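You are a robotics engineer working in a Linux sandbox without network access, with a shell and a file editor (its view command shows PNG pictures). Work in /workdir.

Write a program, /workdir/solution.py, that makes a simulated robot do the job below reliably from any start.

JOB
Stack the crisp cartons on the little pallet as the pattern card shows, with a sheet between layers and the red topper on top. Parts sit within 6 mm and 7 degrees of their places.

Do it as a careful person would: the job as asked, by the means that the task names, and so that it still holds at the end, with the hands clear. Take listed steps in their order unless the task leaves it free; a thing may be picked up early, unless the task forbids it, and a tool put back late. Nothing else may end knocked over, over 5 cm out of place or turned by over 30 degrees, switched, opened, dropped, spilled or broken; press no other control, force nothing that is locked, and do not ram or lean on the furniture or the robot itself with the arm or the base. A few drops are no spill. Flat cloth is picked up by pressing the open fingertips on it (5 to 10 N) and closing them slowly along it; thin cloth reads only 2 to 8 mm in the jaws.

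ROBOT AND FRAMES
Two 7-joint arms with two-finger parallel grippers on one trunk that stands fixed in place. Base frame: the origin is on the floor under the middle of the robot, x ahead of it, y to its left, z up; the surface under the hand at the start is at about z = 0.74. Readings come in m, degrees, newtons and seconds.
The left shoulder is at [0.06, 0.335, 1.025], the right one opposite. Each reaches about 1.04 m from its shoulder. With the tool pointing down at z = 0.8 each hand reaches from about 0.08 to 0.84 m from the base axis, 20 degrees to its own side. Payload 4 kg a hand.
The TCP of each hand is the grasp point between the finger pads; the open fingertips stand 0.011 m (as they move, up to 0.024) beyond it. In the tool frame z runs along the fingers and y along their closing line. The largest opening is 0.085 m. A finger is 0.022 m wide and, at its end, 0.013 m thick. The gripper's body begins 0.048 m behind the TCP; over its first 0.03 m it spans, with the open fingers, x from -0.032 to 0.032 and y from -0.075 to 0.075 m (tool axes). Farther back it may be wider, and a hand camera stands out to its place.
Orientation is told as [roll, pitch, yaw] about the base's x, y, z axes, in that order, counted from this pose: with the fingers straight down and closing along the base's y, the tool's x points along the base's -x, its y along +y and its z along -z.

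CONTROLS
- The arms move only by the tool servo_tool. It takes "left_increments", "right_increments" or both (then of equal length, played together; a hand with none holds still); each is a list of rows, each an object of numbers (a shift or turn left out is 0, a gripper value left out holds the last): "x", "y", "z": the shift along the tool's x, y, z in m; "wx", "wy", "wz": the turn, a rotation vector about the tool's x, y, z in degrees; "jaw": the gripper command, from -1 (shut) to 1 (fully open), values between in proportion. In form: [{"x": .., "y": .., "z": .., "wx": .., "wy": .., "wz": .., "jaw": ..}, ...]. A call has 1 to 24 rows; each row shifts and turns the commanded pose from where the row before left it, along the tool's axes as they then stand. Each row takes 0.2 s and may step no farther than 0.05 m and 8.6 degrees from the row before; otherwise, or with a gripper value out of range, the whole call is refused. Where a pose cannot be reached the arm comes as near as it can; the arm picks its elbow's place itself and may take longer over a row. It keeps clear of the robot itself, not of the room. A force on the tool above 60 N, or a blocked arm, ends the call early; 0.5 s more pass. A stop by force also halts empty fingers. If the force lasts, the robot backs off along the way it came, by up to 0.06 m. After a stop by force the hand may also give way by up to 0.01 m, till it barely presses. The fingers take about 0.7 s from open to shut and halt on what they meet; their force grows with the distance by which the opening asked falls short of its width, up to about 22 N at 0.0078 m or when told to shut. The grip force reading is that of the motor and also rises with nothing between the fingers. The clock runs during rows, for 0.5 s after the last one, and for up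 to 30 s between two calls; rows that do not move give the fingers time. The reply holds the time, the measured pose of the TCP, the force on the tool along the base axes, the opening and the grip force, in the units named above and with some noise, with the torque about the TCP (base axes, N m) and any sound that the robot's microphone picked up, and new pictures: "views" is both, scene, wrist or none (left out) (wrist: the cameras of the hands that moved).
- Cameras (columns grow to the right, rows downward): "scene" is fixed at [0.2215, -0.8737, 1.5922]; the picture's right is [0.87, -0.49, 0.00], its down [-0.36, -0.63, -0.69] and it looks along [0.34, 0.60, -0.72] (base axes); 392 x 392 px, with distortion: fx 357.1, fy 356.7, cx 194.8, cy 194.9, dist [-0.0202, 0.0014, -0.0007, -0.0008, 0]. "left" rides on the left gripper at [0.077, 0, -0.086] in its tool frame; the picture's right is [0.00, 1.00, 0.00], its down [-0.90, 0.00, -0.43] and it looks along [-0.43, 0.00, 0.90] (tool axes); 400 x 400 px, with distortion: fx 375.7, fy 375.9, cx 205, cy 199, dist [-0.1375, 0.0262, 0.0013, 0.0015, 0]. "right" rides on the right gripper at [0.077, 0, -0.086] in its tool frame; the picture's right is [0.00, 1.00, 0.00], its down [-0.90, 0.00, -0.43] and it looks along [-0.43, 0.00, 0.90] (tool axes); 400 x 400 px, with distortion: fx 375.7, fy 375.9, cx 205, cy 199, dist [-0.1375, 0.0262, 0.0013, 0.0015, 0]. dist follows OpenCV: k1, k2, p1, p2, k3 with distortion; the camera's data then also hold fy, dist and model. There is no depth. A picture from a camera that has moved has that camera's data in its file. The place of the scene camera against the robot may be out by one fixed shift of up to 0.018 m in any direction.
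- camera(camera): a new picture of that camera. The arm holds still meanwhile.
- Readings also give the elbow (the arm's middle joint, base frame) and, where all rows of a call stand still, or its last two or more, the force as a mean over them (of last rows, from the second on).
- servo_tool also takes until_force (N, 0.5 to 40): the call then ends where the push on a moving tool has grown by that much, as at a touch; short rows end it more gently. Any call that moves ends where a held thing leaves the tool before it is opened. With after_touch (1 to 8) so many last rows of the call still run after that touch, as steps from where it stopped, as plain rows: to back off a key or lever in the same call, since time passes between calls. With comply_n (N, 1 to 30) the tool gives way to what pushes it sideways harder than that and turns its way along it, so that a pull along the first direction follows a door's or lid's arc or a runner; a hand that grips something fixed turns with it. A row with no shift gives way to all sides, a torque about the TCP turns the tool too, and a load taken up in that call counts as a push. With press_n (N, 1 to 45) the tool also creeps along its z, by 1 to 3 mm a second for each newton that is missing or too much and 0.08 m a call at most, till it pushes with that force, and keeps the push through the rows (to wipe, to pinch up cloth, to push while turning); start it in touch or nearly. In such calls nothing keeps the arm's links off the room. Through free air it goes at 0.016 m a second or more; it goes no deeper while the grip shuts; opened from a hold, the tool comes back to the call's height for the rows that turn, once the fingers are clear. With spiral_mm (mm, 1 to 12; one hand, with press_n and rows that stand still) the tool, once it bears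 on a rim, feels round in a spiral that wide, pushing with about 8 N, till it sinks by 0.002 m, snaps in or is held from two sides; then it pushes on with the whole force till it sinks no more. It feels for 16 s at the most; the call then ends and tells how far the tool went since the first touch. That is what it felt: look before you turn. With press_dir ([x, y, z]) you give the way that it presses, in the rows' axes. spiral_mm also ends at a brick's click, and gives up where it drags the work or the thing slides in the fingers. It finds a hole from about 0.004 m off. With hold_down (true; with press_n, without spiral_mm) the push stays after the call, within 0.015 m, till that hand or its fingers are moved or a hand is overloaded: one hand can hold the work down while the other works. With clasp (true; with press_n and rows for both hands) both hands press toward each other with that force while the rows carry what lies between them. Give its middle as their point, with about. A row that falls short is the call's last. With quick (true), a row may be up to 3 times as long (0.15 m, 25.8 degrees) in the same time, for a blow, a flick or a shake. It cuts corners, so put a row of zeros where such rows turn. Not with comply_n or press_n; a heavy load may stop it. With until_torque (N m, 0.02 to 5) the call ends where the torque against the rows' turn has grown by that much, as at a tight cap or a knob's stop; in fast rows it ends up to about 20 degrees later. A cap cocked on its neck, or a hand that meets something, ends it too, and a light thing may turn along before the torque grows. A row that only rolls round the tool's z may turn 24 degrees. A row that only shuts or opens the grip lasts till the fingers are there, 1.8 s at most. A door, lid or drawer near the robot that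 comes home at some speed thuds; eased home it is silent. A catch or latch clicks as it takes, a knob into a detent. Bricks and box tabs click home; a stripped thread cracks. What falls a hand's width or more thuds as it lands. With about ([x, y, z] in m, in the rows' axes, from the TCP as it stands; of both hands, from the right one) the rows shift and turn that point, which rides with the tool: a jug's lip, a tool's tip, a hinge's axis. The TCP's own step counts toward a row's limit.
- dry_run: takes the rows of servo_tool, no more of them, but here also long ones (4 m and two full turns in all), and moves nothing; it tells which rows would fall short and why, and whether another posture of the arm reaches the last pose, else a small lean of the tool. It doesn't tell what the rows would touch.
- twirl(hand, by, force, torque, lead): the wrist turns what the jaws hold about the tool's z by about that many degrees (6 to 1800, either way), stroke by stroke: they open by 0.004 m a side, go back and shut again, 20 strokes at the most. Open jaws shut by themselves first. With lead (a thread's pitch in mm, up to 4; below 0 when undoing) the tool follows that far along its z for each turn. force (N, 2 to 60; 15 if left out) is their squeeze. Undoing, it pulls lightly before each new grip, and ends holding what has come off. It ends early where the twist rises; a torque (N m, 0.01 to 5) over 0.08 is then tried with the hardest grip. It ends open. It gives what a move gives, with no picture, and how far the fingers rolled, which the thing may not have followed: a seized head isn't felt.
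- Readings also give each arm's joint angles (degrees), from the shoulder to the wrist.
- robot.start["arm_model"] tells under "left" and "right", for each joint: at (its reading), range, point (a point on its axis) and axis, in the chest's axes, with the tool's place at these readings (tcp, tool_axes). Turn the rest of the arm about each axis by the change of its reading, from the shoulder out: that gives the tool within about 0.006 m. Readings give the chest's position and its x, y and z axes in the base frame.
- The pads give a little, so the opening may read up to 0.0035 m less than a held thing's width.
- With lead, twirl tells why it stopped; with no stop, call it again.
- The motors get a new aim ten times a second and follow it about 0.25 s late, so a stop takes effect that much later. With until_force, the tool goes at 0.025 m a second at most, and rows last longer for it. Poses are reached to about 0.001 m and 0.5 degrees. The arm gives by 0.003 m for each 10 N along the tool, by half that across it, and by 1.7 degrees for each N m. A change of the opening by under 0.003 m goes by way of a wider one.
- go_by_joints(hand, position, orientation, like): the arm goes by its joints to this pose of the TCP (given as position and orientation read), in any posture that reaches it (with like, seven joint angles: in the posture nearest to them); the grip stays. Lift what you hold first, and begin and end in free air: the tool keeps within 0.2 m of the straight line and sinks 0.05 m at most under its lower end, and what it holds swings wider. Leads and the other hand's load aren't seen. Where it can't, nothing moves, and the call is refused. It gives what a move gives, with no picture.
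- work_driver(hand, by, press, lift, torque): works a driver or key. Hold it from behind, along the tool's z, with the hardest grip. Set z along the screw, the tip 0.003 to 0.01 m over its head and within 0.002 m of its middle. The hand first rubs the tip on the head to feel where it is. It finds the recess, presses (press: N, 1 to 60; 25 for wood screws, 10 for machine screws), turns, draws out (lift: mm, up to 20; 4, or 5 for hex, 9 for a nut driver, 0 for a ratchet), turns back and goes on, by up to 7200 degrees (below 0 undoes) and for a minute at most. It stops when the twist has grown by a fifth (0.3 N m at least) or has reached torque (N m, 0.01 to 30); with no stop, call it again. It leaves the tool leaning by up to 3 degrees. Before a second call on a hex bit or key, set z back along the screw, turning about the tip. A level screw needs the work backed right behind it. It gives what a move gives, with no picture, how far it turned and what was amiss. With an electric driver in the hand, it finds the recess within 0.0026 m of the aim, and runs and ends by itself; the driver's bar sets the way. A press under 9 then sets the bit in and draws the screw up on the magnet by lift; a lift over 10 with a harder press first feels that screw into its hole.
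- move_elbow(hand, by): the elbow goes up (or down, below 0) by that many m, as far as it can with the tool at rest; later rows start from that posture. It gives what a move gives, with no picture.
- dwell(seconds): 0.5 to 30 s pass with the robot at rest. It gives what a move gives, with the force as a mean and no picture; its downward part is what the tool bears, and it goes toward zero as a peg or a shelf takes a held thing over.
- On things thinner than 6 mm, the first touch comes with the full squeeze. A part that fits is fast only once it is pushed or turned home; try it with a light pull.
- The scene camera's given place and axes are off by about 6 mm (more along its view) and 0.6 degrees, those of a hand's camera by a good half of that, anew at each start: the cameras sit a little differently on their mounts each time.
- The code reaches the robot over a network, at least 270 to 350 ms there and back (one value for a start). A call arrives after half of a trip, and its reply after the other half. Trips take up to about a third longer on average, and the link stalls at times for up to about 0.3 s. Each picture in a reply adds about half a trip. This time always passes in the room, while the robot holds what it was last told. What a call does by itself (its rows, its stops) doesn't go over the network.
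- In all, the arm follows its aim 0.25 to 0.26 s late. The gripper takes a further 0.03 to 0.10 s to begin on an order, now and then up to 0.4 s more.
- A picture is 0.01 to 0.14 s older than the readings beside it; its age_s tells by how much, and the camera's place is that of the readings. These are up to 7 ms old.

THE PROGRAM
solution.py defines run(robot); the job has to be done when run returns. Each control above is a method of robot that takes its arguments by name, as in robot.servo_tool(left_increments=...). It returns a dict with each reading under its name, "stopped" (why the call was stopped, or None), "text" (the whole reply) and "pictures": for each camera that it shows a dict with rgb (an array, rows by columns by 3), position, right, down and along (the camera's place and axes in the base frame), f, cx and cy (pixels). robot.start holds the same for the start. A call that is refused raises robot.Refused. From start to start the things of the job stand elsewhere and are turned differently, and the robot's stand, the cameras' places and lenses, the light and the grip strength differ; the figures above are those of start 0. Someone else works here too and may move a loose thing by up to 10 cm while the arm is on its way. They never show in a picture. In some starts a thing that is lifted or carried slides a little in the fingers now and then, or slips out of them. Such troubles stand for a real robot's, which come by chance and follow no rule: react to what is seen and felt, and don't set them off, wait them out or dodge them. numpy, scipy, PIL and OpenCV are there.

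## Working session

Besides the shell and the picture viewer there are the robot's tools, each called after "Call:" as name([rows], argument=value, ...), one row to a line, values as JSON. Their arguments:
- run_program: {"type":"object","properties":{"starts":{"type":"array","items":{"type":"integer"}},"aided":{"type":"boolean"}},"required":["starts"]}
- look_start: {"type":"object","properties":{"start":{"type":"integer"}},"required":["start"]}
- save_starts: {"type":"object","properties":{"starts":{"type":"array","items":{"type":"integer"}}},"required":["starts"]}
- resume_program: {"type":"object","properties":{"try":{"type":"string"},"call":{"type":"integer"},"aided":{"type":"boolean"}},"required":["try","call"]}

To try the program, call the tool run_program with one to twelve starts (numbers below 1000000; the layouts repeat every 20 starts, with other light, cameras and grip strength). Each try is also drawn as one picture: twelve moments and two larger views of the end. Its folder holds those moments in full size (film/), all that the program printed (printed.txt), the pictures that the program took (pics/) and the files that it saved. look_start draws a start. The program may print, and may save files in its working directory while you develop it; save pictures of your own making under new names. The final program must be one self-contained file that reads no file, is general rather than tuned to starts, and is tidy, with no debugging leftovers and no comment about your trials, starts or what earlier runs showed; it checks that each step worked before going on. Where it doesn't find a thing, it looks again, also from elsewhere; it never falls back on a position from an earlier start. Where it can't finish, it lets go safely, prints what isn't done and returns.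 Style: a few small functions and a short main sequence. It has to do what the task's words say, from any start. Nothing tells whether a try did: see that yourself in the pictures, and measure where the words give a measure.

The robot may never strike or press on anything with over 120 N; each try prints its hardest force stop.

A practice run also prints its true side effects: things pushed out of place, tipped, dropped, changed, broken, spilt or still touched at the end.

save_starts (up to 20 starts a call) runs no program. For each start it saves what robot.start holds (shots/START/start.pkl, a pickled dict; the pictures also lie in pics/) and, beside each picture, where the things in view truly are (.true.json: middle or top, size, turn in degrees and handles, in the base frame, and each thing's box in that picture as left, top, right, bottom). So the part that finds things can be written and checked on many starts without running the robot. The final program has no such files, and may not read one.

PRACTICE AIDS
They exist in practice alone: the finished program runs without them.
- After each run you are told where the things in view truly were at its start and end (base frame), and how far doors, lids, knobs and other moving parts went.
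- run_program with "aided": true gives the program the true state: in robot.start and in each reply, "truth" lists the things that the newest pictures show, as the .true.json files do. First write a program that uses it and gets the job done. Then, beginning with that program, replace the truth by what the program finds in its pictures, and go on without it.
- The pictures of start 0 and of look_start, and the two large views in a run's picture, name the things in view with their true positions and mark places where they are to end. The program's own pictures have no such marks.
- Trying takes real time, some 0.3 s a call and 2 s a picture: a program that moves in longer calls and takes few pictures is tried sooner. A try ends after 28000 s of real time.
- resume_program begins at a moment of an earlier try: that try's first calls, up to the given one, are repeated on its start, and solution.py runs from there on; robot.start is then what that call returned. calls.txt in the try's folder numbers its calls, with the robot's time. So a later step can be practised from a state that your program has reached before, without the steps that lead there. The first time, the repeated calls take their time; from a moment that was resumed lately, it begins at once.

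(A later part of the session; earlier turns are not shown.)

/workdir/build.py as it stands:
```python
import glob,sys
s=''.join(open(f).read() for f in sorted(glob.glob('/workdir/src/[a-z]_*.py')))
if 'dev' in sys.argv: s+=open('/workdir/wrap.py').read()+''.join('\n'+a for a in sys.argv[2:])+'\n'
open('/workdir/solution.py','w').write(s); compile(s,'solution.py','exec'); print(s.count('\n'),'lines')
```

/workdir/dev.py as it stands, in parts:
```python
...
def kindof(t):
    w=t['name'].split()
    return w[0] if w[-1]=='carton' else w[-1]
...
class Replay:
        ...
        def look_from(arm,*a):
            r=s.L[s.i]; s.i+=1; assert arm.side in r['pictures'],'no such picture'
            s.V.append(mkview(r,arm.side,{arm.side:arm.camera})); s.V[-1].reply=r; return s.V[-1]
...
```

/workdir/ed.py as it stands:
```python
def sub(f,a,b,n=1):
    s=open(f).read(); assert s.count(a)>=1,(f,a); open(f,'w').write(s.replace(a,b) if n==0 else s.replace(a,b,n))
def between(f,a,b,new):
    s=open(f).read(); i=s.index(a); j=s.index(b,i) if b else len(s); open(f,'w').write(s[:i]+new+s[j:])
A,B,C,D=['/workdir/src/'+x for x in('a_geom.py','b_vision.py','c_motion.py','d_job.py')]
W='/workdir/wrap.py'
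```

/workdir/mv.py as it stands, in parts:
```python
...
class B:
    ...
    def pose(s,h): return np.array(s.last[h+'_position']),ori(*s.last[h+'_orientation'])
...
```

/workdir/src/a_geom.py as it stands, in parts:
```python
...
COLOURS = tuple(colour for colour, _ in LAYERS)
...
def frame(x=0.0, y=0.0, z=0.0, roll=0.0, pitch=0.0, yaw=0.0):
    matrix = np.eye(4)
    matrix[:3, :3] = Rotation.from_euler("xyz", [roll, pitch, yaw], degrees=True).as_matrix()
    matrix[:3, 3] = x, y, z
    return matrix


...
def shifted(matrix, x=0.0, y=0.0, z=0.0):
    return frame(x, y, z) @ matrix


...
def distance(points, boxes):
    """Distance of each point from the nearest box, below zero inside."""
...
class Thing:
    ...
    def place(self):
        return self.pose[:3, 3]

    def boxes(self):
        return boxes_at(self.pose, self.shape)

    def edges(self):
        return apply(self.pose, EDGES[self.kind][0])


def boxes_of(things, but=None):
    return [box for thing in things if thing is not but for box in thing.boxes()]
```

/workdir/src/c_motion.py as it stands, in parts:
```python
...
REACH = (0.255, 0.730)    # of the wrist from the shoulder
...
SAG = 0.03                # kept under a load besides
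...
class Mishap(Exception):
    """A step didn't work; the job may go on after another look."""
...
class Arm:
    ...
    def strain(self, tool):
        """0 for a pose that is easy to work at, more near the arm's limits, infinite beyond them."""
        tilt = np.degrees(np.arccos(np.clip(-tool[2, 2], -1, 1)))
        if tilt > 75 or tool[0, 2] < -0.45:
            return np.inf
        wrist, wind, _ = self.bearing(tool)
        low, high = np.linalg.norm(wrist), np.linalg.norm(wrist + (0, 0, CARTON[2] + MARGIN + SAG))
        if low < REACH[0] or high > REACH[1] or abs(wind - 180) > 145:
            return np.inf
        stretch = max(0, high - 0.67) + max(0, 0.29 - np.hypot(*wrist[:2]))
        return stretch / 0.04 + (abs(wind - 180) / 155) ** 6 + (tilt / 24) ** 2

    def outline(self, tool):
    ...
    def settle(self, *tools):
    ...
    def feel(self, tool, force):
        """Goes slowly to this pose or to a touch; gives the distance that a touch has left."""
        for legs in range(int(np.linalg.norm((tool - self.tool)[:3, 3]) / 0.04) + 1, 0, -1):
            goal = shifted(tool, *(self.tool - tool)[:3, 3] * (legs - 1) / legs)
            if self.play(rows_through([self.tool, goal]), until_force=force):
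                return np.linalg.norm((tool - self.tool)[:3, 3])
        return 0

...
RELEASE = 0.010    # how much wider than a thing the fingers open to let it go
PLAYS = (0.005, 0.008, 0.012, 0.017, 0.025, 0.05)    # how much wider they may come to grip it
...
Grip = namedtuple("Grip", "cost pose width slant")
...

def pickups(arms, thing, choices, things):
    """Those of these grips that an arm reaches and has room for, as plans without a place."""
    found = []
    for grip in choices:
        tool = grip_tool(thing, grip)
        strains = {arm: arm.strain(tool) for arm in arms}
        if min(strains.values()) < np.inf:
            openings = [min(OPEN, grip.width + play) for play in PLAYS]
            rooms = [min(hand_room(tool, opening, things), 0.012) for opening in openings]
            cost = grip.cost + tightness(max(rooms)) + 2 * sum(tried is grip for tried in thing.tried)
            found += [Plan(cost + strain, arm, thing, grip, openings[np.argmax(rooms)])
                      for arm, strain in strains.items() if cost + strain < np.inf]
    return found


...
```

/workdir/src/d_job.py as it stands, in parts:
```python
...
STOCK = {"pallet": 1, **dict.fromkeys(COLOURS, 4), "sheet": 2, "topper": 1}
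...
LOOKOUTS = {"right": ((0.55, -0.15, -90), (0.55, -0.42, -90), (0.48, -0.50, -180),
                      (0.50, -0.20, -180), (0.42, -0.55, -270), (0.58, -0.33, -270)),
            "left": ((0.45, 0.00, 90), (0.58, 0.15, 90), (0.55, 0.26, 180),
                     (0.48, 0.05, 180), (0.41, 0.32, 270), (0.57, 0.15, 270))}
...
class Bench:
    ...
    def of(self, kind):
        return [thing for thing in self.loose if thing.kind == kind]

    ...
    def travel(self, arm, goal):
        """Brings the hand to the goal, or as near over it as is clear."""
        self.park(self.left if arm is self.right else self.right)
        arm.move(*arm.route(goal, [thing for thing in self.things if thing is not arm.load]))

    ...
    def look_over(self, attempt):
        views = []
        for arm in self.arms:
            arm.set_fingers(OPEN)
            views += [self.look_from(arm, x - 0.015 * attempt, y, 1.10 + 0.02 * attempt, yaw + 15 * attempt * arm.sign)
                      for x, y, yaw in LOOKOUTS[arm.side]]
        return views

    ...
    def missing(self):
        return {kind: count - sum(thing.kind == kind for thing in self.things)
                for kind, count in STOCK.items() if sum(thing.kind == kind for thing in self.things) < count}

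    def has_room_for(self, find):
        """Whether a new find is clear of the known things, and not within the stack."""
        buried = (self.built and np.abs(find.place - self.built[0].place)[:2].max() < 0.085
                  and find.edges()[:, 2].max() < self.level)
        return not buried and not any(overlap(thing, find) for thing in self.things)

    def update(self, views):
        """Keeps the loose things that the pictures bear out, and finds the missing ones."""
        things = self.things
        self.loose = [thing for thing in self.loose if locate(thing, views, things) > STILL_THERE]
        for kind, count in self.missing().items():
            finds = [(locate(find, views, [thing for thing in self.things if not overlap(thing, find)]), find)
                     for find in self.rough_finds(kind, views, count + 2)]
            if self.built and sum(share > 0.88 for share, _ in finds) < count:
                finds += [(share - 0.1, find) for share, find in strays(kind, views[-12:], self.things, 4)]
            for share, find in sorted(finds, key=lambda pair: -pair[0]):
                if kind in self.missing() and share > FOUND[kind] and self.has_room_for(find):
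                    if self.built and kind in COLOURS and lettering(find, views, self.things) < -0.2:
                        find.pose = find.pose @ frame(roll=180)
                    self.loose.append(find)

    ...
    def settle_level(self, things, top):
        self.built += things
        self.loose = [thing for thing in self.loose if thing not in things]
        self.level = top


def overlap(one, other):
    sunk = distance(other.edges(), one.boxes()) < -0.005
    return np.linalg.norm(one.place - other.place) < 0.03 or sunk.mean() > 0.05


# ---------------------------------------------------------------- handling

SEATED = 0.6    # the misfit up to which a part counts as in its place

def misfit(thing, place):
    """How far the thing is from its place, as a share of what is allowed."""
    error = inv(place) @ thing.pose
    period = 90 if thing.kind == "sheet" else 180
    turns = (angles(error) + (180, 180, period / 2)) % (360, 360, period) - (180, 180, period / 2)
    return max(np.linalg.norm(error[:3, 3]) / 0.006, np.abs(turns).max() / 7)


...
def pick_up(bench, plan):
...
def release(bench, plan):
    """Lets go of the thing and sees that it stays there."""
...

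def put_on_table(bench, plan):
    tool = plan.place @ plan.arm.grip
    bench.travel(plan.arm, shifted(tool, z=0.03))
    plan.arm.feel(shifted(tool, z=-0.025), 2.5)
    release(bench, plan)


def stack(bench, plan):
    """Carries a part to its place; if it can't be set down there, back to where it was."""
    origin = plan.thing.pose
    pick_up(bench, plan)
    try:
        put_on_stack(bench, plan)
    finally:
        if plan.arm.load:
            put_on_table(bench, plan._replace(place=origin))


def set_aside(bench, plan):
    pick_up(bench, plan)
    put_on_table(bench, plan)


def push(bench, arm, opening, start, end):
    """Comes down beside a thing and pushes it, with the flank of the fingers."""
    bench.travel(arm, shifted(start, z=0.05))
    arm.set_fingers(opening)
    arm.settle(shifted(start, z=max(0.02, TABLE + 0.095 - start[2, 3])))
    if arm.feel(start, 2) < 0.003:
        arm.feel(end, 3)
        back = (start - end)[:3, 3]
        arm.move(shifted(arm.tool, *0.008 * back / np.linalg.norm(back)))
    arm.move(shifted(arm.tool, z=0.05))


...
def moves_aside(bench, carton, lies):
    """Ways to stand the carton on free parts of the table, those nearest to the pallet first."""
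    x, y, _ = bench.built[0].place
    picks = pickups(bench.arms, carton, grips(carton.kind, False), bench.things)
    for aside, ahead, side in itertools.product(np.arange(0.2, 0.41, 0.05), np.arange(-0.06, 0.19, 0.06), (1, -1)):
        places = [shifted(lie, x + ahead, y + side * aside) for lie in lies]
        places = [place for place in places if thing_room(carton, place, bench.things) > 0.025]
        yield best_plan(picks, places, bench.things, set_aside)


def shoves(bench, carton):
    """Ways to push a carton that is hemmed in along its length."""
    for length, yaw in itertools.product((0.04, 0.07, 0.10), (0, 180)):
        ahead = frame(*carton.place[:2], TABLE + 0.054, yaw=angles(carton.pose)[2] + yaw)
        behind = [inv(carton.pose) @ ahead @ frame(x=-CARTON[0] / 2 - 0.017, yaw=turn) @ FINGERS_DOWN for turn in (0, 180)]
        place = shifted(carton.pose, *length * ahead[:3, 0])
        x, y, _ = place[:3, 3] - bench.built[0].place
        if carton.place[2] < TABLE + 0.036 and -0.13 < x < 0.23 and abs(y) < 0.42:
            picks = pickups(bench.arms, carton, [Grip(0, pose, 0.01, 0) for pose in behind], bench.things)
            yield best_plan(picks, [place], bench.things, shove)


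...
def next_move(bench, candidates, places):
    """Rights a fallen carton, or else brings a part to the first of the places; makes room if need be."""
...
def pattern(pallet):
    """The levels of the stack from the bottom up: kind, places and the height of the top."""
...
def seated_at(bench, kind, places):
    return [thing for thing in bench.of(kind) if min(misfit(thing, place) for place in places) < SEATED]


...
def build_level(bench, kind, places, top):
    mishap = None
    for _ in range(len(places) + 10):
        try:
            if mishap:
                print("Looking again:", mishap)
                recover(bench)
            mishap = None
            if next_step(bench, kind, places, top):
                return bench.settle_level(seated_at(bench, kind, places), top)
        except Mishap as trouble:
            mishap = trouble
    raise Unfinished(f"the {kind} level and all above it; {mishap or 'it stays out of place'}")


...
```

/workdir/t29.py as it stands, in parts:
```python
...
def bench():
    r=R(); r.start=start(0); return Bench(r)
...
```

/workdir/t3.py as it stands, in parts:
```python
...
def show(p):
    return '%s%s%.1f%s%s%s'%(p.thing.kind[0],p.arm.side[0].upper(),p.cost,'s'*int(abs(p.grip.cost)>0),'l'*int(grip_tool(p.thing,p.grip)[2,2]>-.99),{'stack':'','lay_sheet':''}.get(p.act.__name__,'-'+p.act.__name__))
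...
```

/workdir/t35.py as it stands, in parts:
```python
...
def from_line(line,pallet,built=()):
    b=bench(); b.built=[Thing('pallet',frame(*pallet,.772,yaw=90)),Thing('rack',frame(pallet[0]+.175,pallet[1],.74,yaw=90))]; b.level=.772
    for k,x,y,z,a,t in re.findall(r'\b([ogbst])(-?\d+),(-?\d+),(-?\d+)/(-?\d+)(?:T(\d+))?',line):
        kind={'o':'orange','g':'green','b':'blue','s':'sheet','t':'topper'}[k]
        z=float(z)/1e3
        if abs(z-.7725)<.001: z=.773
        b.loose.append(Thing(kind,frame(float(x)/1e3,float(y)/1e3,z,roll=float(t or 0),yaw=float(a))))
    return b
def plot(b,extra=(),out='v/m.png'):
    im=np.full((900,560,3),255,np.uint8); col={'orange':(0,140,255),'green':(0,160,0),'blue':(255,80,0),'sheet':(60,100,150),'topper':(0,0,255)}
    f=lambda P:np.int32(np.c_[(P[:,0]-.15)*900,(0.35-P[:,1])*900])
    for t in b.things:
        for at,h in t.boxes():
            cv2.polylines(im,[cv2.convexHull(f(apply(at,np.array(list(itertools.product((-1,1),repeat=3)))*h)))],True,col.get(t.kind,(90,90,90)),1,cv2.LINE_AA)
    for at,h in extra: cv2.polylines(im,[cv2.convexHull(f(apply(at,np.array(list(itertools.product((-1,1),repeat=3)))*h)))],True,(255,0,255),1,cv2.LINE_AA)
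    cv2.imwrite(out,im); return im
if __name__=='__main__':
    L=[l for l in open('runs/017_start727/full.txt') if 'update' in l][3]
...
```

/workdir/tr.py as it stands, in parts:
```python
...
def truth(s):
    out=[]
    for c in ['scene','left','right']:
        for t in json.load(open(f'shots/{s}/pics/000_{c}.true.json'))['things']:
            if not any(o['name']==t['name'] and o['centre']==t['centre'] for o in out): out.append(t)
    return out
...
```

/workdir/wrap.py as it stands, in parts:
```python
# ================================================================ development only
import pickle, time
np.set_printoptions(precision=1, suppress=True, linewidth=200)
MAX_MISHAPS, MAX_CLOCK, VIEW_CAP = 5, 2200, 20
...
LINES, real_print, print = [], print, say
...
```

```bash
cd /workdir && cp -r src src_017 && python3 - <<'E'
from ed import *
# wrist keep-out
sub(C,'''        if low < REACH[0] or high > REACH[1] or abs(wind - 180) > 145:
            return np.inf
''','''        if low < REACH[0] or high > REACH[1] or abs(wind - 180) > 145:
            return np.inf
        if wrist[0] < 0 or np.hypot(wrist[0], wrist[1] + 2 * self.shoulder[1]) < 0.27:    # at the other arm
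            return np.inf
''')
# overlap
between(D,'def overlap(one, other):','''

# ---------------------------------------------------------------- handling''','''def overlap(one, other):
    core = other.place + (other.edges() - other.place) * (0.85 if other.kind in COLOURS else 1)
    return np.linalg.norm(one.place - other.place) < 0.03 or np.mean(distance(core, one.boxes()) < -0.003) > 0.05
''')
sub(D,'''            if self.built and sum(share > 0.88 for share, _ in finds) < count:''','''            if self.built and sum(share > 0.88 and self.has_room_for(find) for share, find in finds) < count:''')
sub(D,'''            views += [self.look_from(arm, x - 0.015 * attempt, y, 1.10 + 0.02 * attempt, yaw + 15 * attempt * arm.sign)
                      for x, y, yaw in LOOKOUTS[arm.side]]''','''            outward = attempt * arm.sign
            views += [self.look_from(arm, x - 0.015 * attempt, y + 0.05 * outward, 1.10 + 0.02 * attempt, yaw + 15 * outward)
                      for x, y, yaw in LOOKOUTS[arm.side]]''')
# put on table
between(D,'def put_on_table(bench, plan):','def push(bench','''def put_on_table(bench, plan):
    arm, tool = plan.arm, plan.place @ plan.arm.grip
    bench.travel(arm, shifted(tool, z=0.03))
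    arm.settle(shifted(tool, z=plan.thing.place[2] - plan.place[2, 3]))
    if not 0 < arm.feel(shifted(tool, z=-0.025), 2.5) < 0.025 + SAG:
        raise Mishap(f"the {plan.thing.kind} part doesn't come down on the table")
    release(bench, plan)


def carry(put, bench, plan):
    """Brings a thing to its place; if it can't be set down there, back to where it was."""
    origin = plan.thing.pose
    pick_up(bench, plan)
    try:
        put(bench, plan)
    finally:
        if plan.arm.load:
            put_on_table(bench, plan._replace(place=origin))


def stack(bench, plan):
    carry(put_on_stack, bench, plan)


def set_aside(bench, plan):
    carry(put_on_table, bench, plan)


''')
sub(D,'itertools.product(np.arange(0.2, 0.41, 0.05), np.arange(-0.06, 0.19, 0.06), (1, -1))','itertools.product(np.arange(0.2, 0.56, 0.05), np.arange(-0.06, 0.19, 0.06), (1, -1))')
sub(C,'def pickups(arms, thing, choices, things):','def pickups(arms, thing, choices, things, plays=PLAYS):')
sub(C,'for play in PLAYS]','for play in plays]')
sub(D,'[Grip(0, pose, 0.01, 0) for pose in behind], bench.things)','[Grip(0, pose, 0.005, 0) for pose in behind], bench.things, [RELEASE])')
sub(D,'abs(y) < 0.42:','abs(y) < 0.56:')
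sub(D,'for _ in range(len(places) + 10):','for _ in range(len(places) + 16):')
E
grep -n "def feel" -A8 src/c_motion.py
```

```text
144:    def feel(self, tool, force):
145-        """Goes slowly to this pose or to a touch; gives the distance that a touch has left."""
146-        for legs in range(int(np.linalg.norm((tool - self.tool)[:3, 3]) / 0.04) + 1, 0, -1):
147-            goal = shifted(tool, *(self.tool - tool)[:3, 3] * (legs - 1) / legs)
148-            if self.play(rows_through([self.tool, goal]), until_force=force):
149-                return np.linalg.norm((tool - self.tool)[:3, 3])
150-        return 0
151-
152-    def unwind(self):
```

```bash
cd /workdir && cat > t37.py <<'E'
# planner on random disturbances: t37.py moved|fallen first last
from t35 import *
import warnings; warnings.simplefilter('ignore')
def layout(s):
    b=bench()
    for t in truth(s):
        k=kindof(t)
        if k not in STOCK: continue
        x,y,z=t['centre']
        th=Thing(k,frame(x,y,{'pallet':.772,'topper':.74}.get(k,z),roll=90*(k=='sheet'),yaw=t['yaw']))
        if not any(np.linalg.norm(th.place-o.place)<.02 for o in b.things): (b.built if k=='pallet' else b.loose).append(th)
    if not b.built: return None
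    b.built.append(Thing('rack',frame(*b.built[0].place[:2]+(.175,0),.74,yaw=90)))
    return b
def gap(th,b):
    others=[o for o in b.things if o is not th and o.kind!='pallet']
    solid=[(frame(*b.built[0].place[:2],.756),np.array([.088,.088,.016]))]
    return min(distance(th.edges(),boxes_of(others)+solid).min(),min(distance(o.edges(),th.boxes()).min() for o in others))
def scenario(mode,seed):
    r=np.random.default_rng(seed)
    while True:
        b=layout(int(r.integers(20)))
        if b and not b.missing(): break
    P=list(pattern(frame(*b.built[0].place))); lv=2*int(r.choice(3,p=(.6,.3,.1))); n=int(r.integers(4))
    for kind,places,top in P[:lv]:
        c=b.of(kind)[:len(places)]
        for t,p in zip(c,places): t.pose=p
        b.settle_level(c,top)
    kind,places,top=P[lv]; c=b.of(kind); r.shuffle(c)
    for t,p in zip(c[:n],places): t.pose=p
    th=c[-1]; home=th.pose; pal=b.built[0].place
    for _ in range(3000):
        if mode=='moved':
            a=r.uniform(0,6.3); th.pose=shifted(home,*r.uniform(.03,.1)*np.array([np.cos(a),np.sin(a)]))
            ok=.002<gap(th,b)<.016
        else:
            z,lie=[(.0247,frame(roll=90)),(.0247,frame(roll=-90)),(.0518,frame(pitch=90)),(.033,frame(roll=180)),(.033,frame())][r.choice(5,p=(.3,.3,.1,.15,.15))]
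            u=r.uniform(0,1); th.pose=frame(*(home[:2,3]*u+pal[:2]*(1-u)+r.normal(0,.05,2)),.74+z,yaw=r.uniform(0,360))@lie
            ok=gap(th,b)>.001
        if ok and -.13<th.place[0]-pal[0]<.25: return b,kind,places,th
    return scenario(mode,seed+100000)
def solve(b,kind,places):
    out=[]
    for _ in range(14):
        seated=seated_at(b,kind,places); empty=[p for p in places if all(misfit(t,p)>=SEATED for t in seated)]
        if not empty: return True,out
        c=sorted([t for t in b.of(kind) if t not in seated],key=lambda t:np.linalg.norm(t.place-empty[0][:3,3]))
        p=next_move(b,c,empty)
        if not p: return False,out
        out.append(show(p)); p.thing.pose=p.place
    return False,out
if __name__=='__main__':
    mode=sys.argv[1]
    for seed in (range(int(sys.argv[2]),int(sys.argv[3])) if len(sys.argv)==4 else map(int,sys.argv[2].split(','))):
        b,kind,places,th=scenario(mode,seed); t0=time.time(); g=gap(th,b); up=th.pose[2,:3].round()
        ok,out=solve(b,kind,places)
        print(mode,seed,'ok  ' if ok else 'FAIL',up,'gap%.0f'%(g*1e3),' '.join(out).replace('set_aside','A'),'%.0fs'%(time.time()-t0),flush=True)
        if not ok: plot(b,th.boxes(),'v/fail_%s_%d.png'%(mode,seed))
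E
export OMP_NUM_THREADS=1 OPENBLAS_NUM_THREADS=1
python3 - <<'E'
from t37 import *
for s,i,p in ((727,3,(.42,-.21)),(726,3,(.42,-.21))):
    L=[l for l in open('runs/017_start%d/full.txt'%s) if 'update' in l][i]
    b=from_line(L,p); t0=time.time()
    print(s,solve(b,'orange',list(pattern(frame(*p,.772)))[0][1]),time.time()-t0)
E
nohup python3 t37.py moved 0 40 > /tmp/moved.txt 2>&1 &
nohup python3 t37.py fallen 0 40 > /tmp/fallen.txt 2>&1 &
sleep 420; cat /tmp/moved.txt /tmp/fallen.txt
```

```text
727 (True, ['oR2.6s', 'oR2.9s-set_aside', 'oR1.9s']) 3.521225929260254
726 (True, ['oR7.7l-set_aside', 'oR7.1l-set_aside', 'bL0.0-set_aside', 'oL18.9sl-set_aside', 'oR9.9l-set_aside', 'oR0.0', 'oR0.6', 'oR1.0', 'oR3.9s']) 116.71883821487427
moved 0 ok   [0. 0. 1.] gap7 oR0.3 oL0.3 oR3.2s-A oR1.5s 10s
moved 1 ok   [0. 0. 1.] gap7 bL1.0 bR1.9s-A bR1.5s 6s
moved 2 ok   [0. 0. 1.] gap9 oL0.9 oL1.3s oR1.5s 4s
moved 3 ok   [0. 0. 1.] gap3 oR0.8 oL0.9 oR8.0 oL3.2s-A oR2.8s 9s
moved 4 ok   [0. 0. 1.] gap10 bR3.0-shove oR1.5s 49s
moved 5 ok   [0. 0. 1.] gap3 gL3.0-shove gL1.5s 25s
moved 6 ok   [0. 0. 1.] gap10 oL0.8 oR5.2sl-A oR1.5s 8s
moved 7 ok   [0. 0. 1.] gap9 gL0.1 gR1.5s 1s
moved 8 ok   [0. 0. 1.] gap15 bR0.5 bR0.6 bR0.1 bR1.5s 4s
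moved 9 ok   [0. 0. 1.] gap6 oL1.8s 1s
moved 10 ok   [0. 0. 1.] gap13 oR3.6s 1s
moved 11 ok   [0. 0. 1.] gap11 oL0.7 oR0.8 oL0.8 oL2.6s 7s
moved 12 ok   [0. 0. 1.] gap16 bR3.7l bR0.1 bR1.5s 4s
moved 13 ok   [0. 0. 1.] gap11 gR1.5s 0s
moved 14 ok   [0. 0. 1.] gap12 oR1.5s 1s
moved 15 ok   [0. 0. 1.] gap9 gL0.6 gL1.8s 2s
moved 16 ok   [0. 0. 1.] gap5 oL0.1 oR1.5s 2s
moved 17 ok   [0. 0. 1.] gap9 oL0.9 oL1.5s oR1.5s 4s
moved 18 ok   [0. 0. 1.] gap15 bR0.1 bR3.6s 3s
moved 19 ok   [0. 0. 1.] gap10 bL0.7 bR0.1 bR1.6s 3s
moved 20 ok   [0. 0. 1.] gap12 oL1.2 oR1.3 oL2.7 oL2.9sl-A oR1.5s 10s
moved 21 ok   [0. 0. 1.] gap14 gR1.5s 1s
moved 22 ok   [0. 0. 1.] gap7 oR0.1 oL0.8 oL1.3 oR3.0s 7s
moved 23 ok   [0. 0. 1.] gap8 gL0.1 gR3.4s 1s
moved 24 ok   [0. 0. 1.] gap8 oR1.5s 1s
moved 25 ok   [0. 0. 1.] gap11 oL0.1 oR0.1 oL0.1 oR1.5s 7s
moved 26 ok   [0. 0. 1.] gap5 oR0.1 oR0.2 oL1.5s 3s
moved 27 ok   [0. 0. 1.] gap7 oL4.2sl oR4.2s 1s
moved 28 ok   [0. 0. 1.] gap3 gR3.7s 0s
moved 29 ok   [0. 0. 1.] gap3 oR1.1 oL1.3 oL0.9 oR1.7s 6s
moved 30 ok   [0. 0. 1.] gap10 oL0.1 oR0.1 oR0.1 oL2.9s-A oR1.5s 11s
moved 31 ok   [0. 0. 1.] gap7 oR3.1s-A oR1.5s 5s
moved 32 ok   [0. 0. 1.] gap11 oL0.7 oL1.4s oR1.5s 4s
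moved 33 ok   [0. 0. 1.] gap3 oL3.0-shove oL3.7s 31s
moved 34 ok   [0. 0. 1.] gap12 gR1.1 gL1.6 gL0.1 bR4.0s-A gR1.5s 9s
moved 35 ok   [0. 0. 1.] gap5 oR0.8 oL0.8 oR1.4s-A oR1.5s 9s
moved 36 ok   [0. 0. 1.] gap7 oR0.7 oL1.1s oR1.5s 4s
moved 37 ok   [0. 0. 1.] gap3 gL0.2 gR1.5s 2s
moved 38 ok   [0. 0. 1.] gap8 oR0.2 oL0.5 oL5.4sl-A oR1.5s 7s
moved 39 ok   [0. 0. 1.] gap14 oR1.5s 1s
fallen 0 ok   [ 0.  0. -1.] gap8 oR3.5-shove oR12.9sl-A oL8.7sl-A oR0.1 oL0.1 oR1.5s 23s
fallen 1 ok   [0. 1. 0.] gap26 bR8.8l-A bL10.3sl-A bL0.2 bR1.5s 21s
fallen 2 ok   [0. 0. 1.] gap16 oL0.9 oL0.9 oR1.5s 3s
fallen 3 ok   [-1.  0.  0.] gap5 oR9.8l-A oR0.7 oL0.8 oR0.1 oR3.6s 12s
fallen 4 ok   [0. 0. 1.] gap24 oR0.7s-A oR1.5s 3s
fallen 5 ok   [0. 0. 1.] gap47 gL1.5s 1s
fallen 6 ok   [0. 0. 1.] gap25 oR0.1 oL2.5s 2s
fallen 7 ok   [ 0.  0. -1.] gap20 gR7.0l-A gL11.6sl-A gL0.3 gR1.5s 17s
fallen 8 ok   [ 0.  0. -1.] gap8 bL10.3sl-A bR8.6l-A bR0.5 bR0.6 bR0.1 bR1.5s 46s
fallen 9 ok   [ 0. -1.  0.] gap4 bR1.4s-A oL7.9l-A oL11.5sl-A oR1.5s 37s
fallen 10 ok   [ 0. -1.  0.] gap17 oR8.6sl-A oR9.5l-A oR1.5s 18s
fallen 11 ok   [ 0.  0. -1.] gap20 oL10.0sl-A oL12.3sl-A oL0.7 oL0.8 oR0.8 oL2.6s 18s
fallen 12 ok   [ 0. -1.  0.] gap85 bL11.3sl-A bR10.5sl-A bR3.7l bR0.1 bR1.5s 24s
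fallen 13 ok   [ 0.  0. -1.] gap2 gR9.8sl-A gL14.3sl-A gR1.5s 21s
fallen 14 ok   [-1.  0.  0.] gap2 oL9.5sl-A oR1.5s 7s
fallen 15 ok   [0. 0. 1.] gap38 gL1.3 gL2.3s 2s
fallen 16 ok   [0. 1. 0.] gap17 oR10.0sl-A oR9.4l-A oL0.1 oR1.5s 10s
fallen 17 ok   [-1.  0.  0.] gap9 oL0.0-A oL8.6l-A oL0.9 oL0.9 oR1.5s 15s
fallen 18 ok   [0. 0. 1.] gap103 bR0.1 bR1.5s 1s
fallen 19 ok   [ 0.  0. -1.] gap20 bR7.1l-A bL7.1l-A bL0.7 bR0.1 bR1.6s 40s
fallen 20 ok   [ 0.  0. -1.] gap12 oL12.1sl-A oR11.4l-A oL0.1 oR0.1 oR0.2 oL2.9s 19s
fallen 21 ok   [0. 0. 1.] gap61 gR1.5s 0s
fallen 22 ok   [-1.  0.  0.] gap6 oL8.7l-A oL0.1 oR0.1 oL0.8 oR3.0s 8s
fallen 23 ok   [ 0.  0. -1.] gap28 gL9.9sl-A gR8.4l-A gL0.1 gR1.5s 15s
fallen 24 ok   [-1.  0.  0.] gap35 oR8.4l-A oR1.5s 4s
fallen 25 ok   [ 0.  0. -1.] gap28 oL9.8sl-A oL11.0l-A oL0.1 oR0.1 oL0.1 oR1.5s 20s
fallen 26 ok   [0. 1. 0.] gap15 oL7.7sl-A oL9.6sl-A oR0.1 oR0.2 oL1.5s 15s
fallen 27 ok   [0. 0. 1.] gap17 oL3.0 oR4.2s 2s
fallen 28 ok   [0. 0. 1.] gap25 gR1.6s 0s
fallen 29 ok   [0. 0. 1.] gap9 oR1.1 oL1.3 oL0.9 oR1.7s 5s
```

```bash
cd /workdir && sleep 100; grep -c ok /tmp/fallen.txt; grep FAIL /tmp/fallen.txt; python3 - <<'E'
from ed import *
sub(W,"import pickle, time\n","import pickle, time, warnings\nwarnings.simplefilter('ignore')\n")
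E
python3 build.py dev 'CHAOS = "len(count) < 3 and RNG.random() < 0.2"' 'MAX_MISHAPS = 6' 'VIEW_CAP = 30' 'MAX_CLOCK = 3000'
```

```text
40
1596 lines
```

Call:
run_program(starts=[725,726,727,728,730,733,735,736], aided=true)

```text
start 725: the program ran to its end; ended at 1401 s after 602 calls; force stops 0; side effects: none; picture: runs/018_start725/film.png
truly, at the start (base frame, m): orange crisp carton middle [0.286, 0.044, 0.773], turned -90.0 degrees; orange crisp carton middle [0.376, -0.365, 0.773], turned -99.0 degrees; orange crisp carton middle [0.458, 0.167, 0.773], turned -89.0 degrees; orange crisp carton middle [0.548, 0.021, 0.773], turned -74.0 degrees; tier sheet middle [0.515, -0.18, 0.825], turned -90.0 degrees; green crisp carton middle [0.266, 0.167, 0.773], turned -92.0 degrees; green crisp carton middle [0.455, 0.036, 0.773], turned -92.0 degrees; green crisp carton middle [0.298, -0.51, 0.773], turned -84.0 degrees; green crisp carton middle [0.576, 0.158, 0.773], turned -122.0 degrees; tier sheet middle [0.575, -0.14, 0.825], turned -90.0 degrees; blue crisp carton middle [0.365, 0.034, 0.773], turned -87.0 degrees; blue crisp carton middle [0.285, -0.379, 0.773], turned -77.0 degrees; blue crisp carton middle [0.365, 0.184, 0.773], turned -83.0 degrees; blue crisp carton middle [0.386, -0.489, 0.773], turned -94.0 degrees; display topper middle [0.57, -0.395, 0.775], turned -82.0 degrees; pattern card middle [0.754, 0.188, 0.873], turned -84.0 degrees
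truly, at the end (base frame, m): orange crisp carton middle [0.394, -0.215, 0.805], turned -180.0 degrees; orange crisp carton middle [0.341, -0.106, 0.805], turned -179.0 degrees; orange crisp carton middle [0.315, -0.186, 0.805], turned -90.0 degrees; tier sheet middle [0.37, -0.161, 0.839], turned -180.0 degrees; green crisp carton middle [0.314, -0.134, 0.874], turned -90.0 degrees; green crisp carton middle [0.424, -0.188, 0.874], turned -90.0 degrees; green crisp carton middle [0.343, -0.215, 0.874], turned 0.0 degrees; green crisp carton middle [0.398, -0.106, 0.874], turned -180.0 degrees; tier sheet middle [0.368, -0.162, 0.908], turned -180.0 degrees; blue crisp carton middle [0.315, -0.187, 0.943], turned -90.0 degrees; blue crisp carton middle [0.398, -0.216, 0.943], turned 180.0 degrees; blue crisp carton middle [0.342, -0.106, 0.943], turned 0.0 degrees; display topper middle [0.37, -0.159, 0.993], turned 90.0 degrees; blue taster pack middle [0.37, 0.88, 0.756], turned 1.0 degrees
[47 169s]   !! test drop in row 5
[48 173s] Looking again: the orange part left the fingers
[223 559s]   !! test drop in row 0
[224 562s]   !! right None thud [0.4811, -0.2054, 1.0784] 0.0
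[224 562s] Looking again: the sheet part left the fingers
[377 911s]   !! test drop in row 4
[378 914s] Looking again: the green part left the fingers
[601 1396s] The stack is complete.
[602 1401s] end, real 2172

start 726: the program ran to its end; ended at 1438 s after 580 calls; force stops 0; side effects: none; picture: runs/018_start726/film.png
truly, at the start (base frame, m): orange crisp carton middle [0.321, -0.008, 0.773], turned -87.0 degrees; orange crisp carton middle [0.436, -0.401, 0.773], turned -92.0 degrees; orange crisp carton middle [0.517, 0.167, 0.773], turned -89.0 degrees; orange crisp carton middle [0.618, -0.002, 0.773], turned -91.0 degrees; tier sheet middle [0.565, -0.23, 0.825], turned -90.0 degrees; green crisp carton middle [0.356, 0.138, 0.773], turned -91.0 degrees; green crisp carton middle [0.54, -0.022, 0.773], turned -78.0 degrees; green crisp carton middle [0.33, -0.53, 0.773], turned -77.0 degrees; green crisp carton middle [0.632, 0.145, 0.773], turned -75.0 degrees; tier sheet middle [0.625, -0.19, 0.825], turned -90.0 degrees; blue crisp carton middle [0.448, -0.032, 0.773], turned -97.0 degrees; blue crisp carton middle [0.325, -0.386, 0.773], turned -51.0 degrees; blue crisp carton middle [0.448, 0.137, 0.773], turned -89.0 degrees; blue crisp carton middle [0.422, -0.55, 0.773], turned -82.0 degrees; display topper middle [0.579, -0.516, 0.775], turned -89.0 degrees; display pallet middle [0.42, -0.21, 0.756], turned -90.0 degrees
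truly, at the end (base frame, m): orange crisp carton middle [0.367, -0.237, 0.805], turned -90.0 degrees; orange crisp carton middle [0.475, -0.183, 0.805], turned 90.0 degrees; orange crisp carton middle [0.448, -0.264, 0.805], turned 180.0 degrees; orange crisp carton middle [0.392, -0.155, 0.805], turned 180.0 degrees; tier sheet middle [0.418, -0.21, 0.839], turned 180.0 degrees; green crisp carton middle [0.356, 0.138, 0.773], turned -91.0 degrees; green crisp carton middle [0.475, -0.238, 0.874], turned -90.0 degrees; green crisp carton middle [0.381, -0.175, 0.866], turned 34.0 degrees; green crisp carton middle [0.632, 0.145, 0.773], turned -75.0 degrees; tier sheet middle [0.625, -0.19, 0.825], turned -90.0 degrees; blue crisp carton middle [0.448, -0.032, 0.773], turned -97.0 degrees; blue crisp carton middle [0.324, -0.386, 0.773], turned -51.0 degrees; blue crisp carton middle [0.448, 0.137, 0.773], turned -89.0 degrees; blue crisp carton middle [0.422, -0.55, 0.773], turned -82.0 degrees; display topper middle [0.579, -0.517, 0.775], turned -89.0 degrees
[215 504s]   !! test drop in row 9
[216 509s] Looking again: the green part left the fingers
[300 739s]   !! test drop in row 13
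[301 744s] Looking again: the green part left the fingers
[357 896s] Looking again: the green part doesn't come down on the table
[411 1033s] Looking again: the green part doesn't come down on the table
[467 1164s] Looking again: the green part doesn't come down on the table
[519 1292s] Looking again: the green part doesn't come down on the table
[577 1427s] Looking again: the green part doesn't come down on the table
[577 1427s] Not done: development cap
[580 1438s] end, real 2255

start 727: the program ran to its end; ended at 1286 s after 579 calls; force stops 0; side effects: none; picture: runs/018_start727/film.png
truly, at the start (base frame, m): orange crisp carton middle [0.327, -0.024, 0.773], turned -95.0 degrees; orange crisp carton middle [0.416, -0.395, 0.773], turned -96.0 degrees; orange crisp carton middle [0.513, 0.126, 0.773], turned -79.0 degrees; orange crisp carton middle [0.622, -0.009, 0.773], turned -85.0 degrees; tier sheet middle [0.565, -0.23, 0.825], turned -90.0 degrees; green crisp carton middle [0.327, 0.106, 0.773], turned -137.0 degrees; green crisp carton middle [0.523, -0.011, 0.773], turned 112.0 degrees; green crisp carton middle [0.349, -0.551, 0.773], turned -95.0 degrees; green crisp carton middle [0.622, 0.158, 0.773], turned -67.0 degrees; tier sheet middle [0.625, -0.19, 0.825], turned -90.0 degrees; blue crisp carton middle [0.424, -0.024, 0.773], turned -96.0 degrees; blue crisp carton middle [0.33, -0.4, 0.773], turned -80.0 degrees; blue crisp carton middle [0.427, 0.136, 0.773], turned -93.0 degrees; blue crisp carton middle [0.432, -0.522, 0.773], turned -84.0 degrees; display topper middle [0.577, -0.49, 0.775], turned -82.0 degrees; display pallet middle [0.42, -0.21, 0.756], turned -90.0 degrees
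truly, at the end (base frame, m): orange crisp carton middle [0.449, -0.263, 0.805], turned 0.0 degrees; orange crisp carton middle [0.392, -0.154, 0.805], turned 0.0 degrees; orange crisp carton middle [0.365, -0.236, 0.805], turned -90.0 degrees; tier sheet middle [0.42, -0.209, 0.839], turned -180.0 degrees; green crisp carton middle [0.448, -0.154, 0.874], turned 180.0 degrees; green crisp carton middle [0.476, -0.236, 0.874], turned 90.0 degrees; green crisp carton middle [0.393, -0.264, 0.874], turned 1.0 degrees; green crisp carton middle [0.365, -0.179, 0.874], turned -90.0 degrees; tier sheet middle [0.42, -0.209, 0.908], turned 180.0 degrees; blue crisp carton middle [0.475, -0.181, 0.943], turned -90.0 degrees; blue crisp carton middle [0.393, -0.153, 0.943], turned 0.0 degrees; blue crisp carton middle [0.449, -0.264, 0.943], turned 180.0 degrees; blue crisp carton middle [0.365, -0.236, 0.943], turned 90.0 degrees; display topper middle [0.421, -0.208, 0.993], turned 90.0 degrees; blue taster pack middle [0.42, 0.83, 0.756], turned 1.0 degrees
[48 172s]   !! test drop in row 12
[49 176s] Looking again: the orange part left the fingers
[578 1281s] The stack is complete.
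[579 1286s] end, real 2011

start 728: the program ran to its end; ended at 1709 s after 733 calls; force stops 0; side effects: none; picture: runs/018_start728/film.png
truly, at the start (base frame, m): orange crisp carton middle [0.292, 0.025, 0.773], turned -86.0 degrees; orange crisp carton middle [0.367, -0.341, 0.773], turned -84.0 degrees; orange crisp carton middle [0.457, 0.167, 0.773], turned -98.0 degrees; orange crisp carton middle [0.543, 0.018, 0.773], turned -88.0 degrees; tier sheet middle [0.515, -0.18, 0.825], turned -90.0 degrees; green crisp carton middle [0.273, 0.211, 0.773], turned -98.0 degrees; green crisp carton middle [0.459, 0.033, 0.773], turned 98.0 degrees; green crisp carton middle [0.27, -0.472, 0.773], turned -87.0 degrees; green crisp carton middle [0.556, 0.19, 0.773], turned -107.0 degrees; tier sheet middle [0.575, -0.14, 0.825], turned -90.0 degrees; blue crisp carton middle [0.369, 0.044, 0.773], turned -95.0 degrees; blue crisp carton middle [0.27, -0.326, 0.773], turned -98.0 degrees; blue crisp carton middle [0.367, 0.197, 0.773], turned -74.0 degrees; blue crisp carton middle [0.361, -0.501, 0.773], turned -95.0 degrees; display topper middle [0.518, -0.429, 0.775], turned -88.0 degrees; display pallet middle [0.37, -0.16, 0.756], turned -90.0 degrees
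truly, at the end (base frame, m): orange crisp carton middle [0.397, -0.214, 0.805], turned 0.0 degrees; orange crisp carton middle [0.342, -0.104, 0.805], turned 0.0 degrees; orange crisp carton middle [0.314, -0.186, 0.805], turned -90.0 degrees; orange crisp carton middle [0.424, -0.133, 0.805], turned -90.0 degrees; tier sheet middle [0.371, -0.162, 0.839], turned 180.0 degrees; green crisp carton middle [0.397, -0.105, 0.874], turned 180.0 degrees; green crisp carton middle [0.425, -0.187, 0.874], turned 90.0 degrees; green crisp carton middle [0.343, -0.214, 0.874], turned 0.0 degrees; green crisp carton middle [0.314, -0.132, 0.874], turned -90.0 degrees; tier sheet middle [0.369, -0.161, 0.908], turned 180.0 degrees; blue crisp carton middle [0.425, -0.132, 0.943], turned -90.0 degrees; blue crisp carton middle [0.271, -0.314, 0.773], turned -98.0 degrees; blue crisp carton middle [0.343, -0.103, 0.943], turned 180.0 degrees; blue crisp carton middle [0.314, -0.188, 0.943], turned 90.0 degrees; display topper middle [0.518, -0.429, 0.775], turned -88.0 degrees
[191 484s] Looking again: the green part isn't where it was
[276 683s]   !! test drop in row 7
[277 687s]   !! left None thud [0.329, 0.0804, 0.9159] 0.0452
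[277 687s] Looking again: the green part left the fingers
[315 794s]   !! test drop in row 10
[316 799s]   !! left None thud [0.4854, 0.0295, 0.9154] 0.0451
[316 799s] Looking again: the green part left the fingers
[557 1302s] Looking again: the hand doesn't reach its place
[617 1438s] Looking again: the hand doesn't reach its place
[674 1570s] Looking again: the hand doesn't reach its place
[732 1704s] Looking again: the hand doesn't reach its place
[732 1704s] Not done: development cap
[733 1708s] end, real 2441

start 730: the program ran to its end; ended at 1737 s after 739 calls; force stops 0; side effects: none; picture: runs/018_start730/film.png
truly, at the start (base frame, m): orange crisp carton middle [0.313, 0.043, 0.773], turned -93.0 degrees; orange crisp carton middle [0.415, -0.355, 0.773], turned -99.0 degrees; orange crisp carton middle [0.501, 0.174, 0.773], turned -91.0 degrees; orange crisp carton middle [0.618, 0.037, 0.773], turned -115.0 degrees; tier sheet middle [0.565, -0.18, 0.825], turned -90.0 degrees; green crisp carton middle [0.507, 0.026, 0.773], turned -82.0 degrees; green crisp carton middle [0.312, -0.51, 0.773], turned -90.0 degrees; green crisp carton middle [0.606, 0.183, 0.773], turned 79.0 degrees; tier sheet middle [0.625, -0.14, 0.825], turned -90.0 degrees; blue crisp carton middle [0.413, 0.027, 0.773], turned -88.0 degrees; blue crisp carton middle [0.321, -0.39, 0.773], turned -91.0 degrees; blue crisp carton middle [0.419, 0.163, 0.773], turned -94.0 degrees; blue crisp carton middle [0.428, -0.508, 0.773], turned -89.0 degrees; display topper middle [0.579, -0.433, 0.775], turned -89.0 degrees; display pallet middle [0.42, -0.16, 0.756], turned -90.0 degrees; pattern card middle [0.792, 0.129, 0.873], turned -95.0 degrees
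truly, at the end (base frame, m): 
[48 174s]   !! test drop in row 6
[49 178s]   !! left None thud [0.5773, -0.0256, 1.0141] 0.0453
[49 178s] Looking again: the orange part left the fingers
[411 964s]   !! test drop in row 10
[412 968s] Looking again: the blue part left the fingers
[505 1199s] Looking again: the blue part has slid far in the fingers
[554 1315s] Looking again: the blue part has slid far in the fingers
[606 1437s] Looking again: the blue part has slid far in the fingers
[659 1558s] Looking again: the blue part has slid far in the fingers
[737 1729s] Looking again: the blue part has slid far in the fingers
[737 1729s] Not done: development cap
[739 1736s] end, real 2457

start 733: the program ran to its end; ended at 1163 s after 408 calls; force stops 0; side effects: none; picture: runs/018_start733/film.png
truly, at the start (base frame, m): orange crisp carton middle [0.381, 0.097, 0.773], turned -97.0 degrees; orange crisp carton middle [0.471, -0.283, 0.773], turned -89.0 degrees; orange crisp carton middle [0.563, 0.217, 0.773], turned -94.0 degrees; orange crisp carton middle [0.629, 0.077, 0.773], turned -93.0 degrees; tier sheet middle [0.615, -0.13, 0.825], turned -90.0 degrees; green crisp carton middle [0.373, 0.256, 0.773], turned -84.0 degrees; green crisp carton middle [0.552, 0.069, 0.773], turned -89.0 degrees; green crisp carton middle [0.387, -0.392, 0.773], turned -93.0 degrees; green crisp carton middle [0.655, 0.209, 0.773], turned -93.0 degrees; tier sheet middle [0.675, -0.09, 0.825], turned -90.0 degrees; blue crisp carton middle [0.472, 0.098, 0.773], turned -82.0 degrees; blue crisp carton middle [0.374, -0.295, 0.773], turned -176.0 degrees; blue crisp carton middle [0.472, 0.253, 0.773], turned -88.0 degrees; blue crisp carton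 middle [0.483, -0.434, 0.773], turned -90.0 degrees; display topper middle [0.618, -0.343, 0.775], turned -88.0 degrees; display pallet middle [0.47, -0.11, 0.756], turned -90.0 degrees
truly, at the end (base frame, m): orange crisp carton middle [0.381, 0.097, 0.773], turned -97.0 degrees; orange crisp carton middle [0.47, -0.283, 0.773], turned -90.0 degrees; orange crisp carton middle [0.409, -0.508, 0.792], turned 89.0 degrees; orange crisp carton middle [0.631, 0.077, 0.773], turned -91.0 degrees; tier sheet middle [0.615, -0.13, 0.825], turned -90.0 degrees; green crisp carton middle [0.373, 0.256, 0.773], turned -84.0 degrees; green crisp carton middle [0.552, 0.069, 0.773], turned -89.0 degrees; green crisp carton middle [0.387, -0.392, 0.773], turned -93.0 degrees; green crisp carton middle [0.655, 0.209, 0.773], turned -93.0 degrees; tier sheet middle [0.675, -0.09, 0.825], turned -90.0 degrees; blue crisp carton middle [0.472, 0.098, 0.773], turned -82.0 degrees; blue crisp carton middle [0.374, -0.295, 0.773], turned -176.0 degrees; blue crisp carton middle [0.472, 0.253, 0.773], turned -88.0 degrees; blue crisp carton middle [0.48, -0.4, 0.773], turned -89.0 degrees; display topper middle [0.621, -0.338, 0.775], turned -89.0 degrees
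[49 172s]   !! test drop in row 8
[50 176s] Looking again: the orange part left the fingers
[124 385s] Looking again: the orange part isn't where it was
[158 477s]   !! test drop in row 13
[159 482s] Looking again: the orange part left the fingers
[214 638s]   !! test drop in row 9
[215 642s] Looking again: the orange part left the fingers
[267 803s] Looking again: the fingers landed on something at the orange part
[344 999s] Looking again: the orange part doesn't come down on the table
[406 1155s] Looking again: the orange part doesn't come down on the table
[406 1155s] Not done: development cap
[408 1163s] end, real 1704

start 735: the program ran to its end; ended at 1478 s after 649 calls; force stops 0; side effects: none; picture: runs/018_start735/film.png
truly, at the start (base frame, m): orange crisp carton middle [0.286, 0.046, 0.773], turned -101.0 degrees; orange crisp carton middle [0.353, -0.337, 0.773], turned -91.0 degrees; orange crisp carton middle [0.454, 0.16, 0.773], turned -98.0 degrees; orange crisp carton middle [0.545, 0.027, 0.773], turned -116.0 degrees; tier sheet middle [0.515, -0.18, 0.825], turned -90.0 degrees; green crisp carton middle [0.271, 0.191, 0.773], turned -96.0 degrees; green crisp carton middle [0.454, 0.017, 0.773], turned -92.0 degrees; green crisp carton middle [0.273, -0.483, 0.773], turned -55.0 degrees; green crisp carton middle [0.562, 0.184, 0.773], turned -93.0 degrees; tier sheet middle [0.575, -0.14, 0.825], turned -90.0 degrees; blue crisp carton middle [0.38, 0.016, 0.773], turned -92.0 degrees; blue crisp carton middle [0.271, -0.334, 0.773], turned 83.0 degrees; blue crisp carton middle [0.373, 0.167, 0.773], turned -96.0 degrees; blue crisp carton middle [0.373, -0.47, 0.773], turned -96.0 degrees; display topper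 middle [0.52, -0.42, 0.775], turned -88.0 degrees; display pallet middle [0.37, -0.16, 0.756], turned -90.0 degrees
truly, at the end (base frame, m): orange crisp carton middle [0.426, -0.132, 0.805], turned -90.0 degrees; orange crisp carton middle [0.344, -0.104, 0.805], turned 0.0 degrees; orange crisp carton middle [0.316, -0.186, 0.805], turned -90.0 degrees; orange crisp carton middle [0.398, -0.214, 0.805], turned -180.0 degrees; tier sheet middle [0.37, -0.161, 0.839], turned -180.0 degrees; green crisp carton middle [0.342, -0.214, 0.874], turned 0.0 degrees; green crisp carton middle [0.398, -0.104, 0.874], turned 0.0 degrees; green crisp carton middle [0.425, -0.186, 0.874], turned 90.0 degrees; green crisp carton middle [0.315, -0.131, 0.874], turned -90.0 degrees; tier sheet middle [0.371, -0.159, 0.908], turned 180.0 degrees; blue crisp carton middle [0.315, -0.186, 0.943], turned -90.0 degrees; blue crisp carton middle [0.398, -0.214, 0.943], turned -180.0 degrees; blue crisp carton middle [0.344, -0.106, 0.943], turned 0.0 degrees; display topper middle [0.371, -0.159, 0.993], turned 90.0 degrees; blue taster pack middle [0.37, 0.88, 0.756], turned 1.0 degrees; leaflet middle [0.752, -0.473, 0.873], turned -83.0 degrees
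[76 224s]   !! test drop in row 11
[77 229s] Looking again: the orange part left the fingers
[163 441s]   !! test drop in row 3
[173 462s] Looking again: the hand doesn't reach its place
[237 605s]   !! test drop in row 13
[238 610s] Looking again: the orange part left the fingers
[648 1474s] The stack is complete.
[649 1478s] end, real 2179

start 736: the program ran to its end; ended at 1659 s after 677 calls; force stops 0; side effects: none; picture: runs/018_start736/film.png
truly, at the start (base frame, m): orange crisp carton middle [0.377, 0.033, 0.773], turned -90.0 degrees; orange crisp carton middle [0.475, -0.351, 0.773], turned -83.0 degrees; orange crisp carton middle [0.554, 0.185, 0.773], turned -92.0 degrees; orange crisp carton middle [0.662, 0.047, 0.773], turned -153.0 degrees; tier sheet middle [0.615, -0.18, 0.825], turned -90.0 degrees; green crisp carton middle [0.394, 0.216, 0.773], turned 85.0 degrees; green crisp carton middle [0.554, 0.059, 0.773], turned -84.0 degrees; green crisp carton middle [0.386, -0.537, 0.773], turned -65.0 degrees; green crisp carton middle [0.671, 0.194, 0.773], turned -73.0 degrees; tier sheet middle [0.675, -0.14, 0.825], turned -90.0 degrees; blue crisp carton middle [0.444, 0.032, 0.773], turned -91.0 degrees; blue crisp carton middle [0.389, -0.385, 0.773], turned -86.0 degrees; blue crisp carton middle [0.475, 0.209, 0.773], turned -99.0 degrees; blue crisp carton middle [0.482, -0.518, 0.773], turned -86.0 degrees; display topper middle [0.628, -0.445, 0.775], turned -88.0 degrees; display pallet middle [0.47, -0.16, 0.756], turned -90.0 degrees
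truly, at the end (base frame, m): orange crisp carton middle [0.44, -0.105, 0.805], turned 0.0 degrees; orange crisp carton middle [0.415, -0.187, 0.805], turned 90.0 degrees; green crisp carton middle [0.442, -0.215, 0.874], turned 0.0 degrees; green crisp carton middle [0.415, -0.132, 0.874], turned -90.0 degrees; tier sheet middle [0.469, -0.161, 0.908], turned 180.0 degrees; blue crisp carton middle [0.525, -0.132, 0.943], turned -90.0 degrees; blue crisp carton middle [0.415, -0.188, 0.943], turned 90.0 degrees; blue crisp carton middle [0.441, -0.105, 0.943], turned 0.0 degrees; display topper middle [0.47, -0.161, 0.993], turned 90.0 degrees
[70 217s] Looking again: the orange part wasn't gripped as meant
[124 362s] Looking again: the orange part has slid far in the fingers
[212 562s]   !! test drop in row 3
[213 565s]   !! right None thud [0.4054, 0.0085, 0.9502] 0.0454
[213 565s] Looking again: the orange part left the fingers
[299 783s]   !! test drop in row 4
[300 786s] Looking again: the sheet part left the fingers
[398 1043s]   !! test drop in row 3
[399 1046s] Looking again: the green part left the fingers
[676 1654s] The stack is complete.
[677 1659s] end, real 2455
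```

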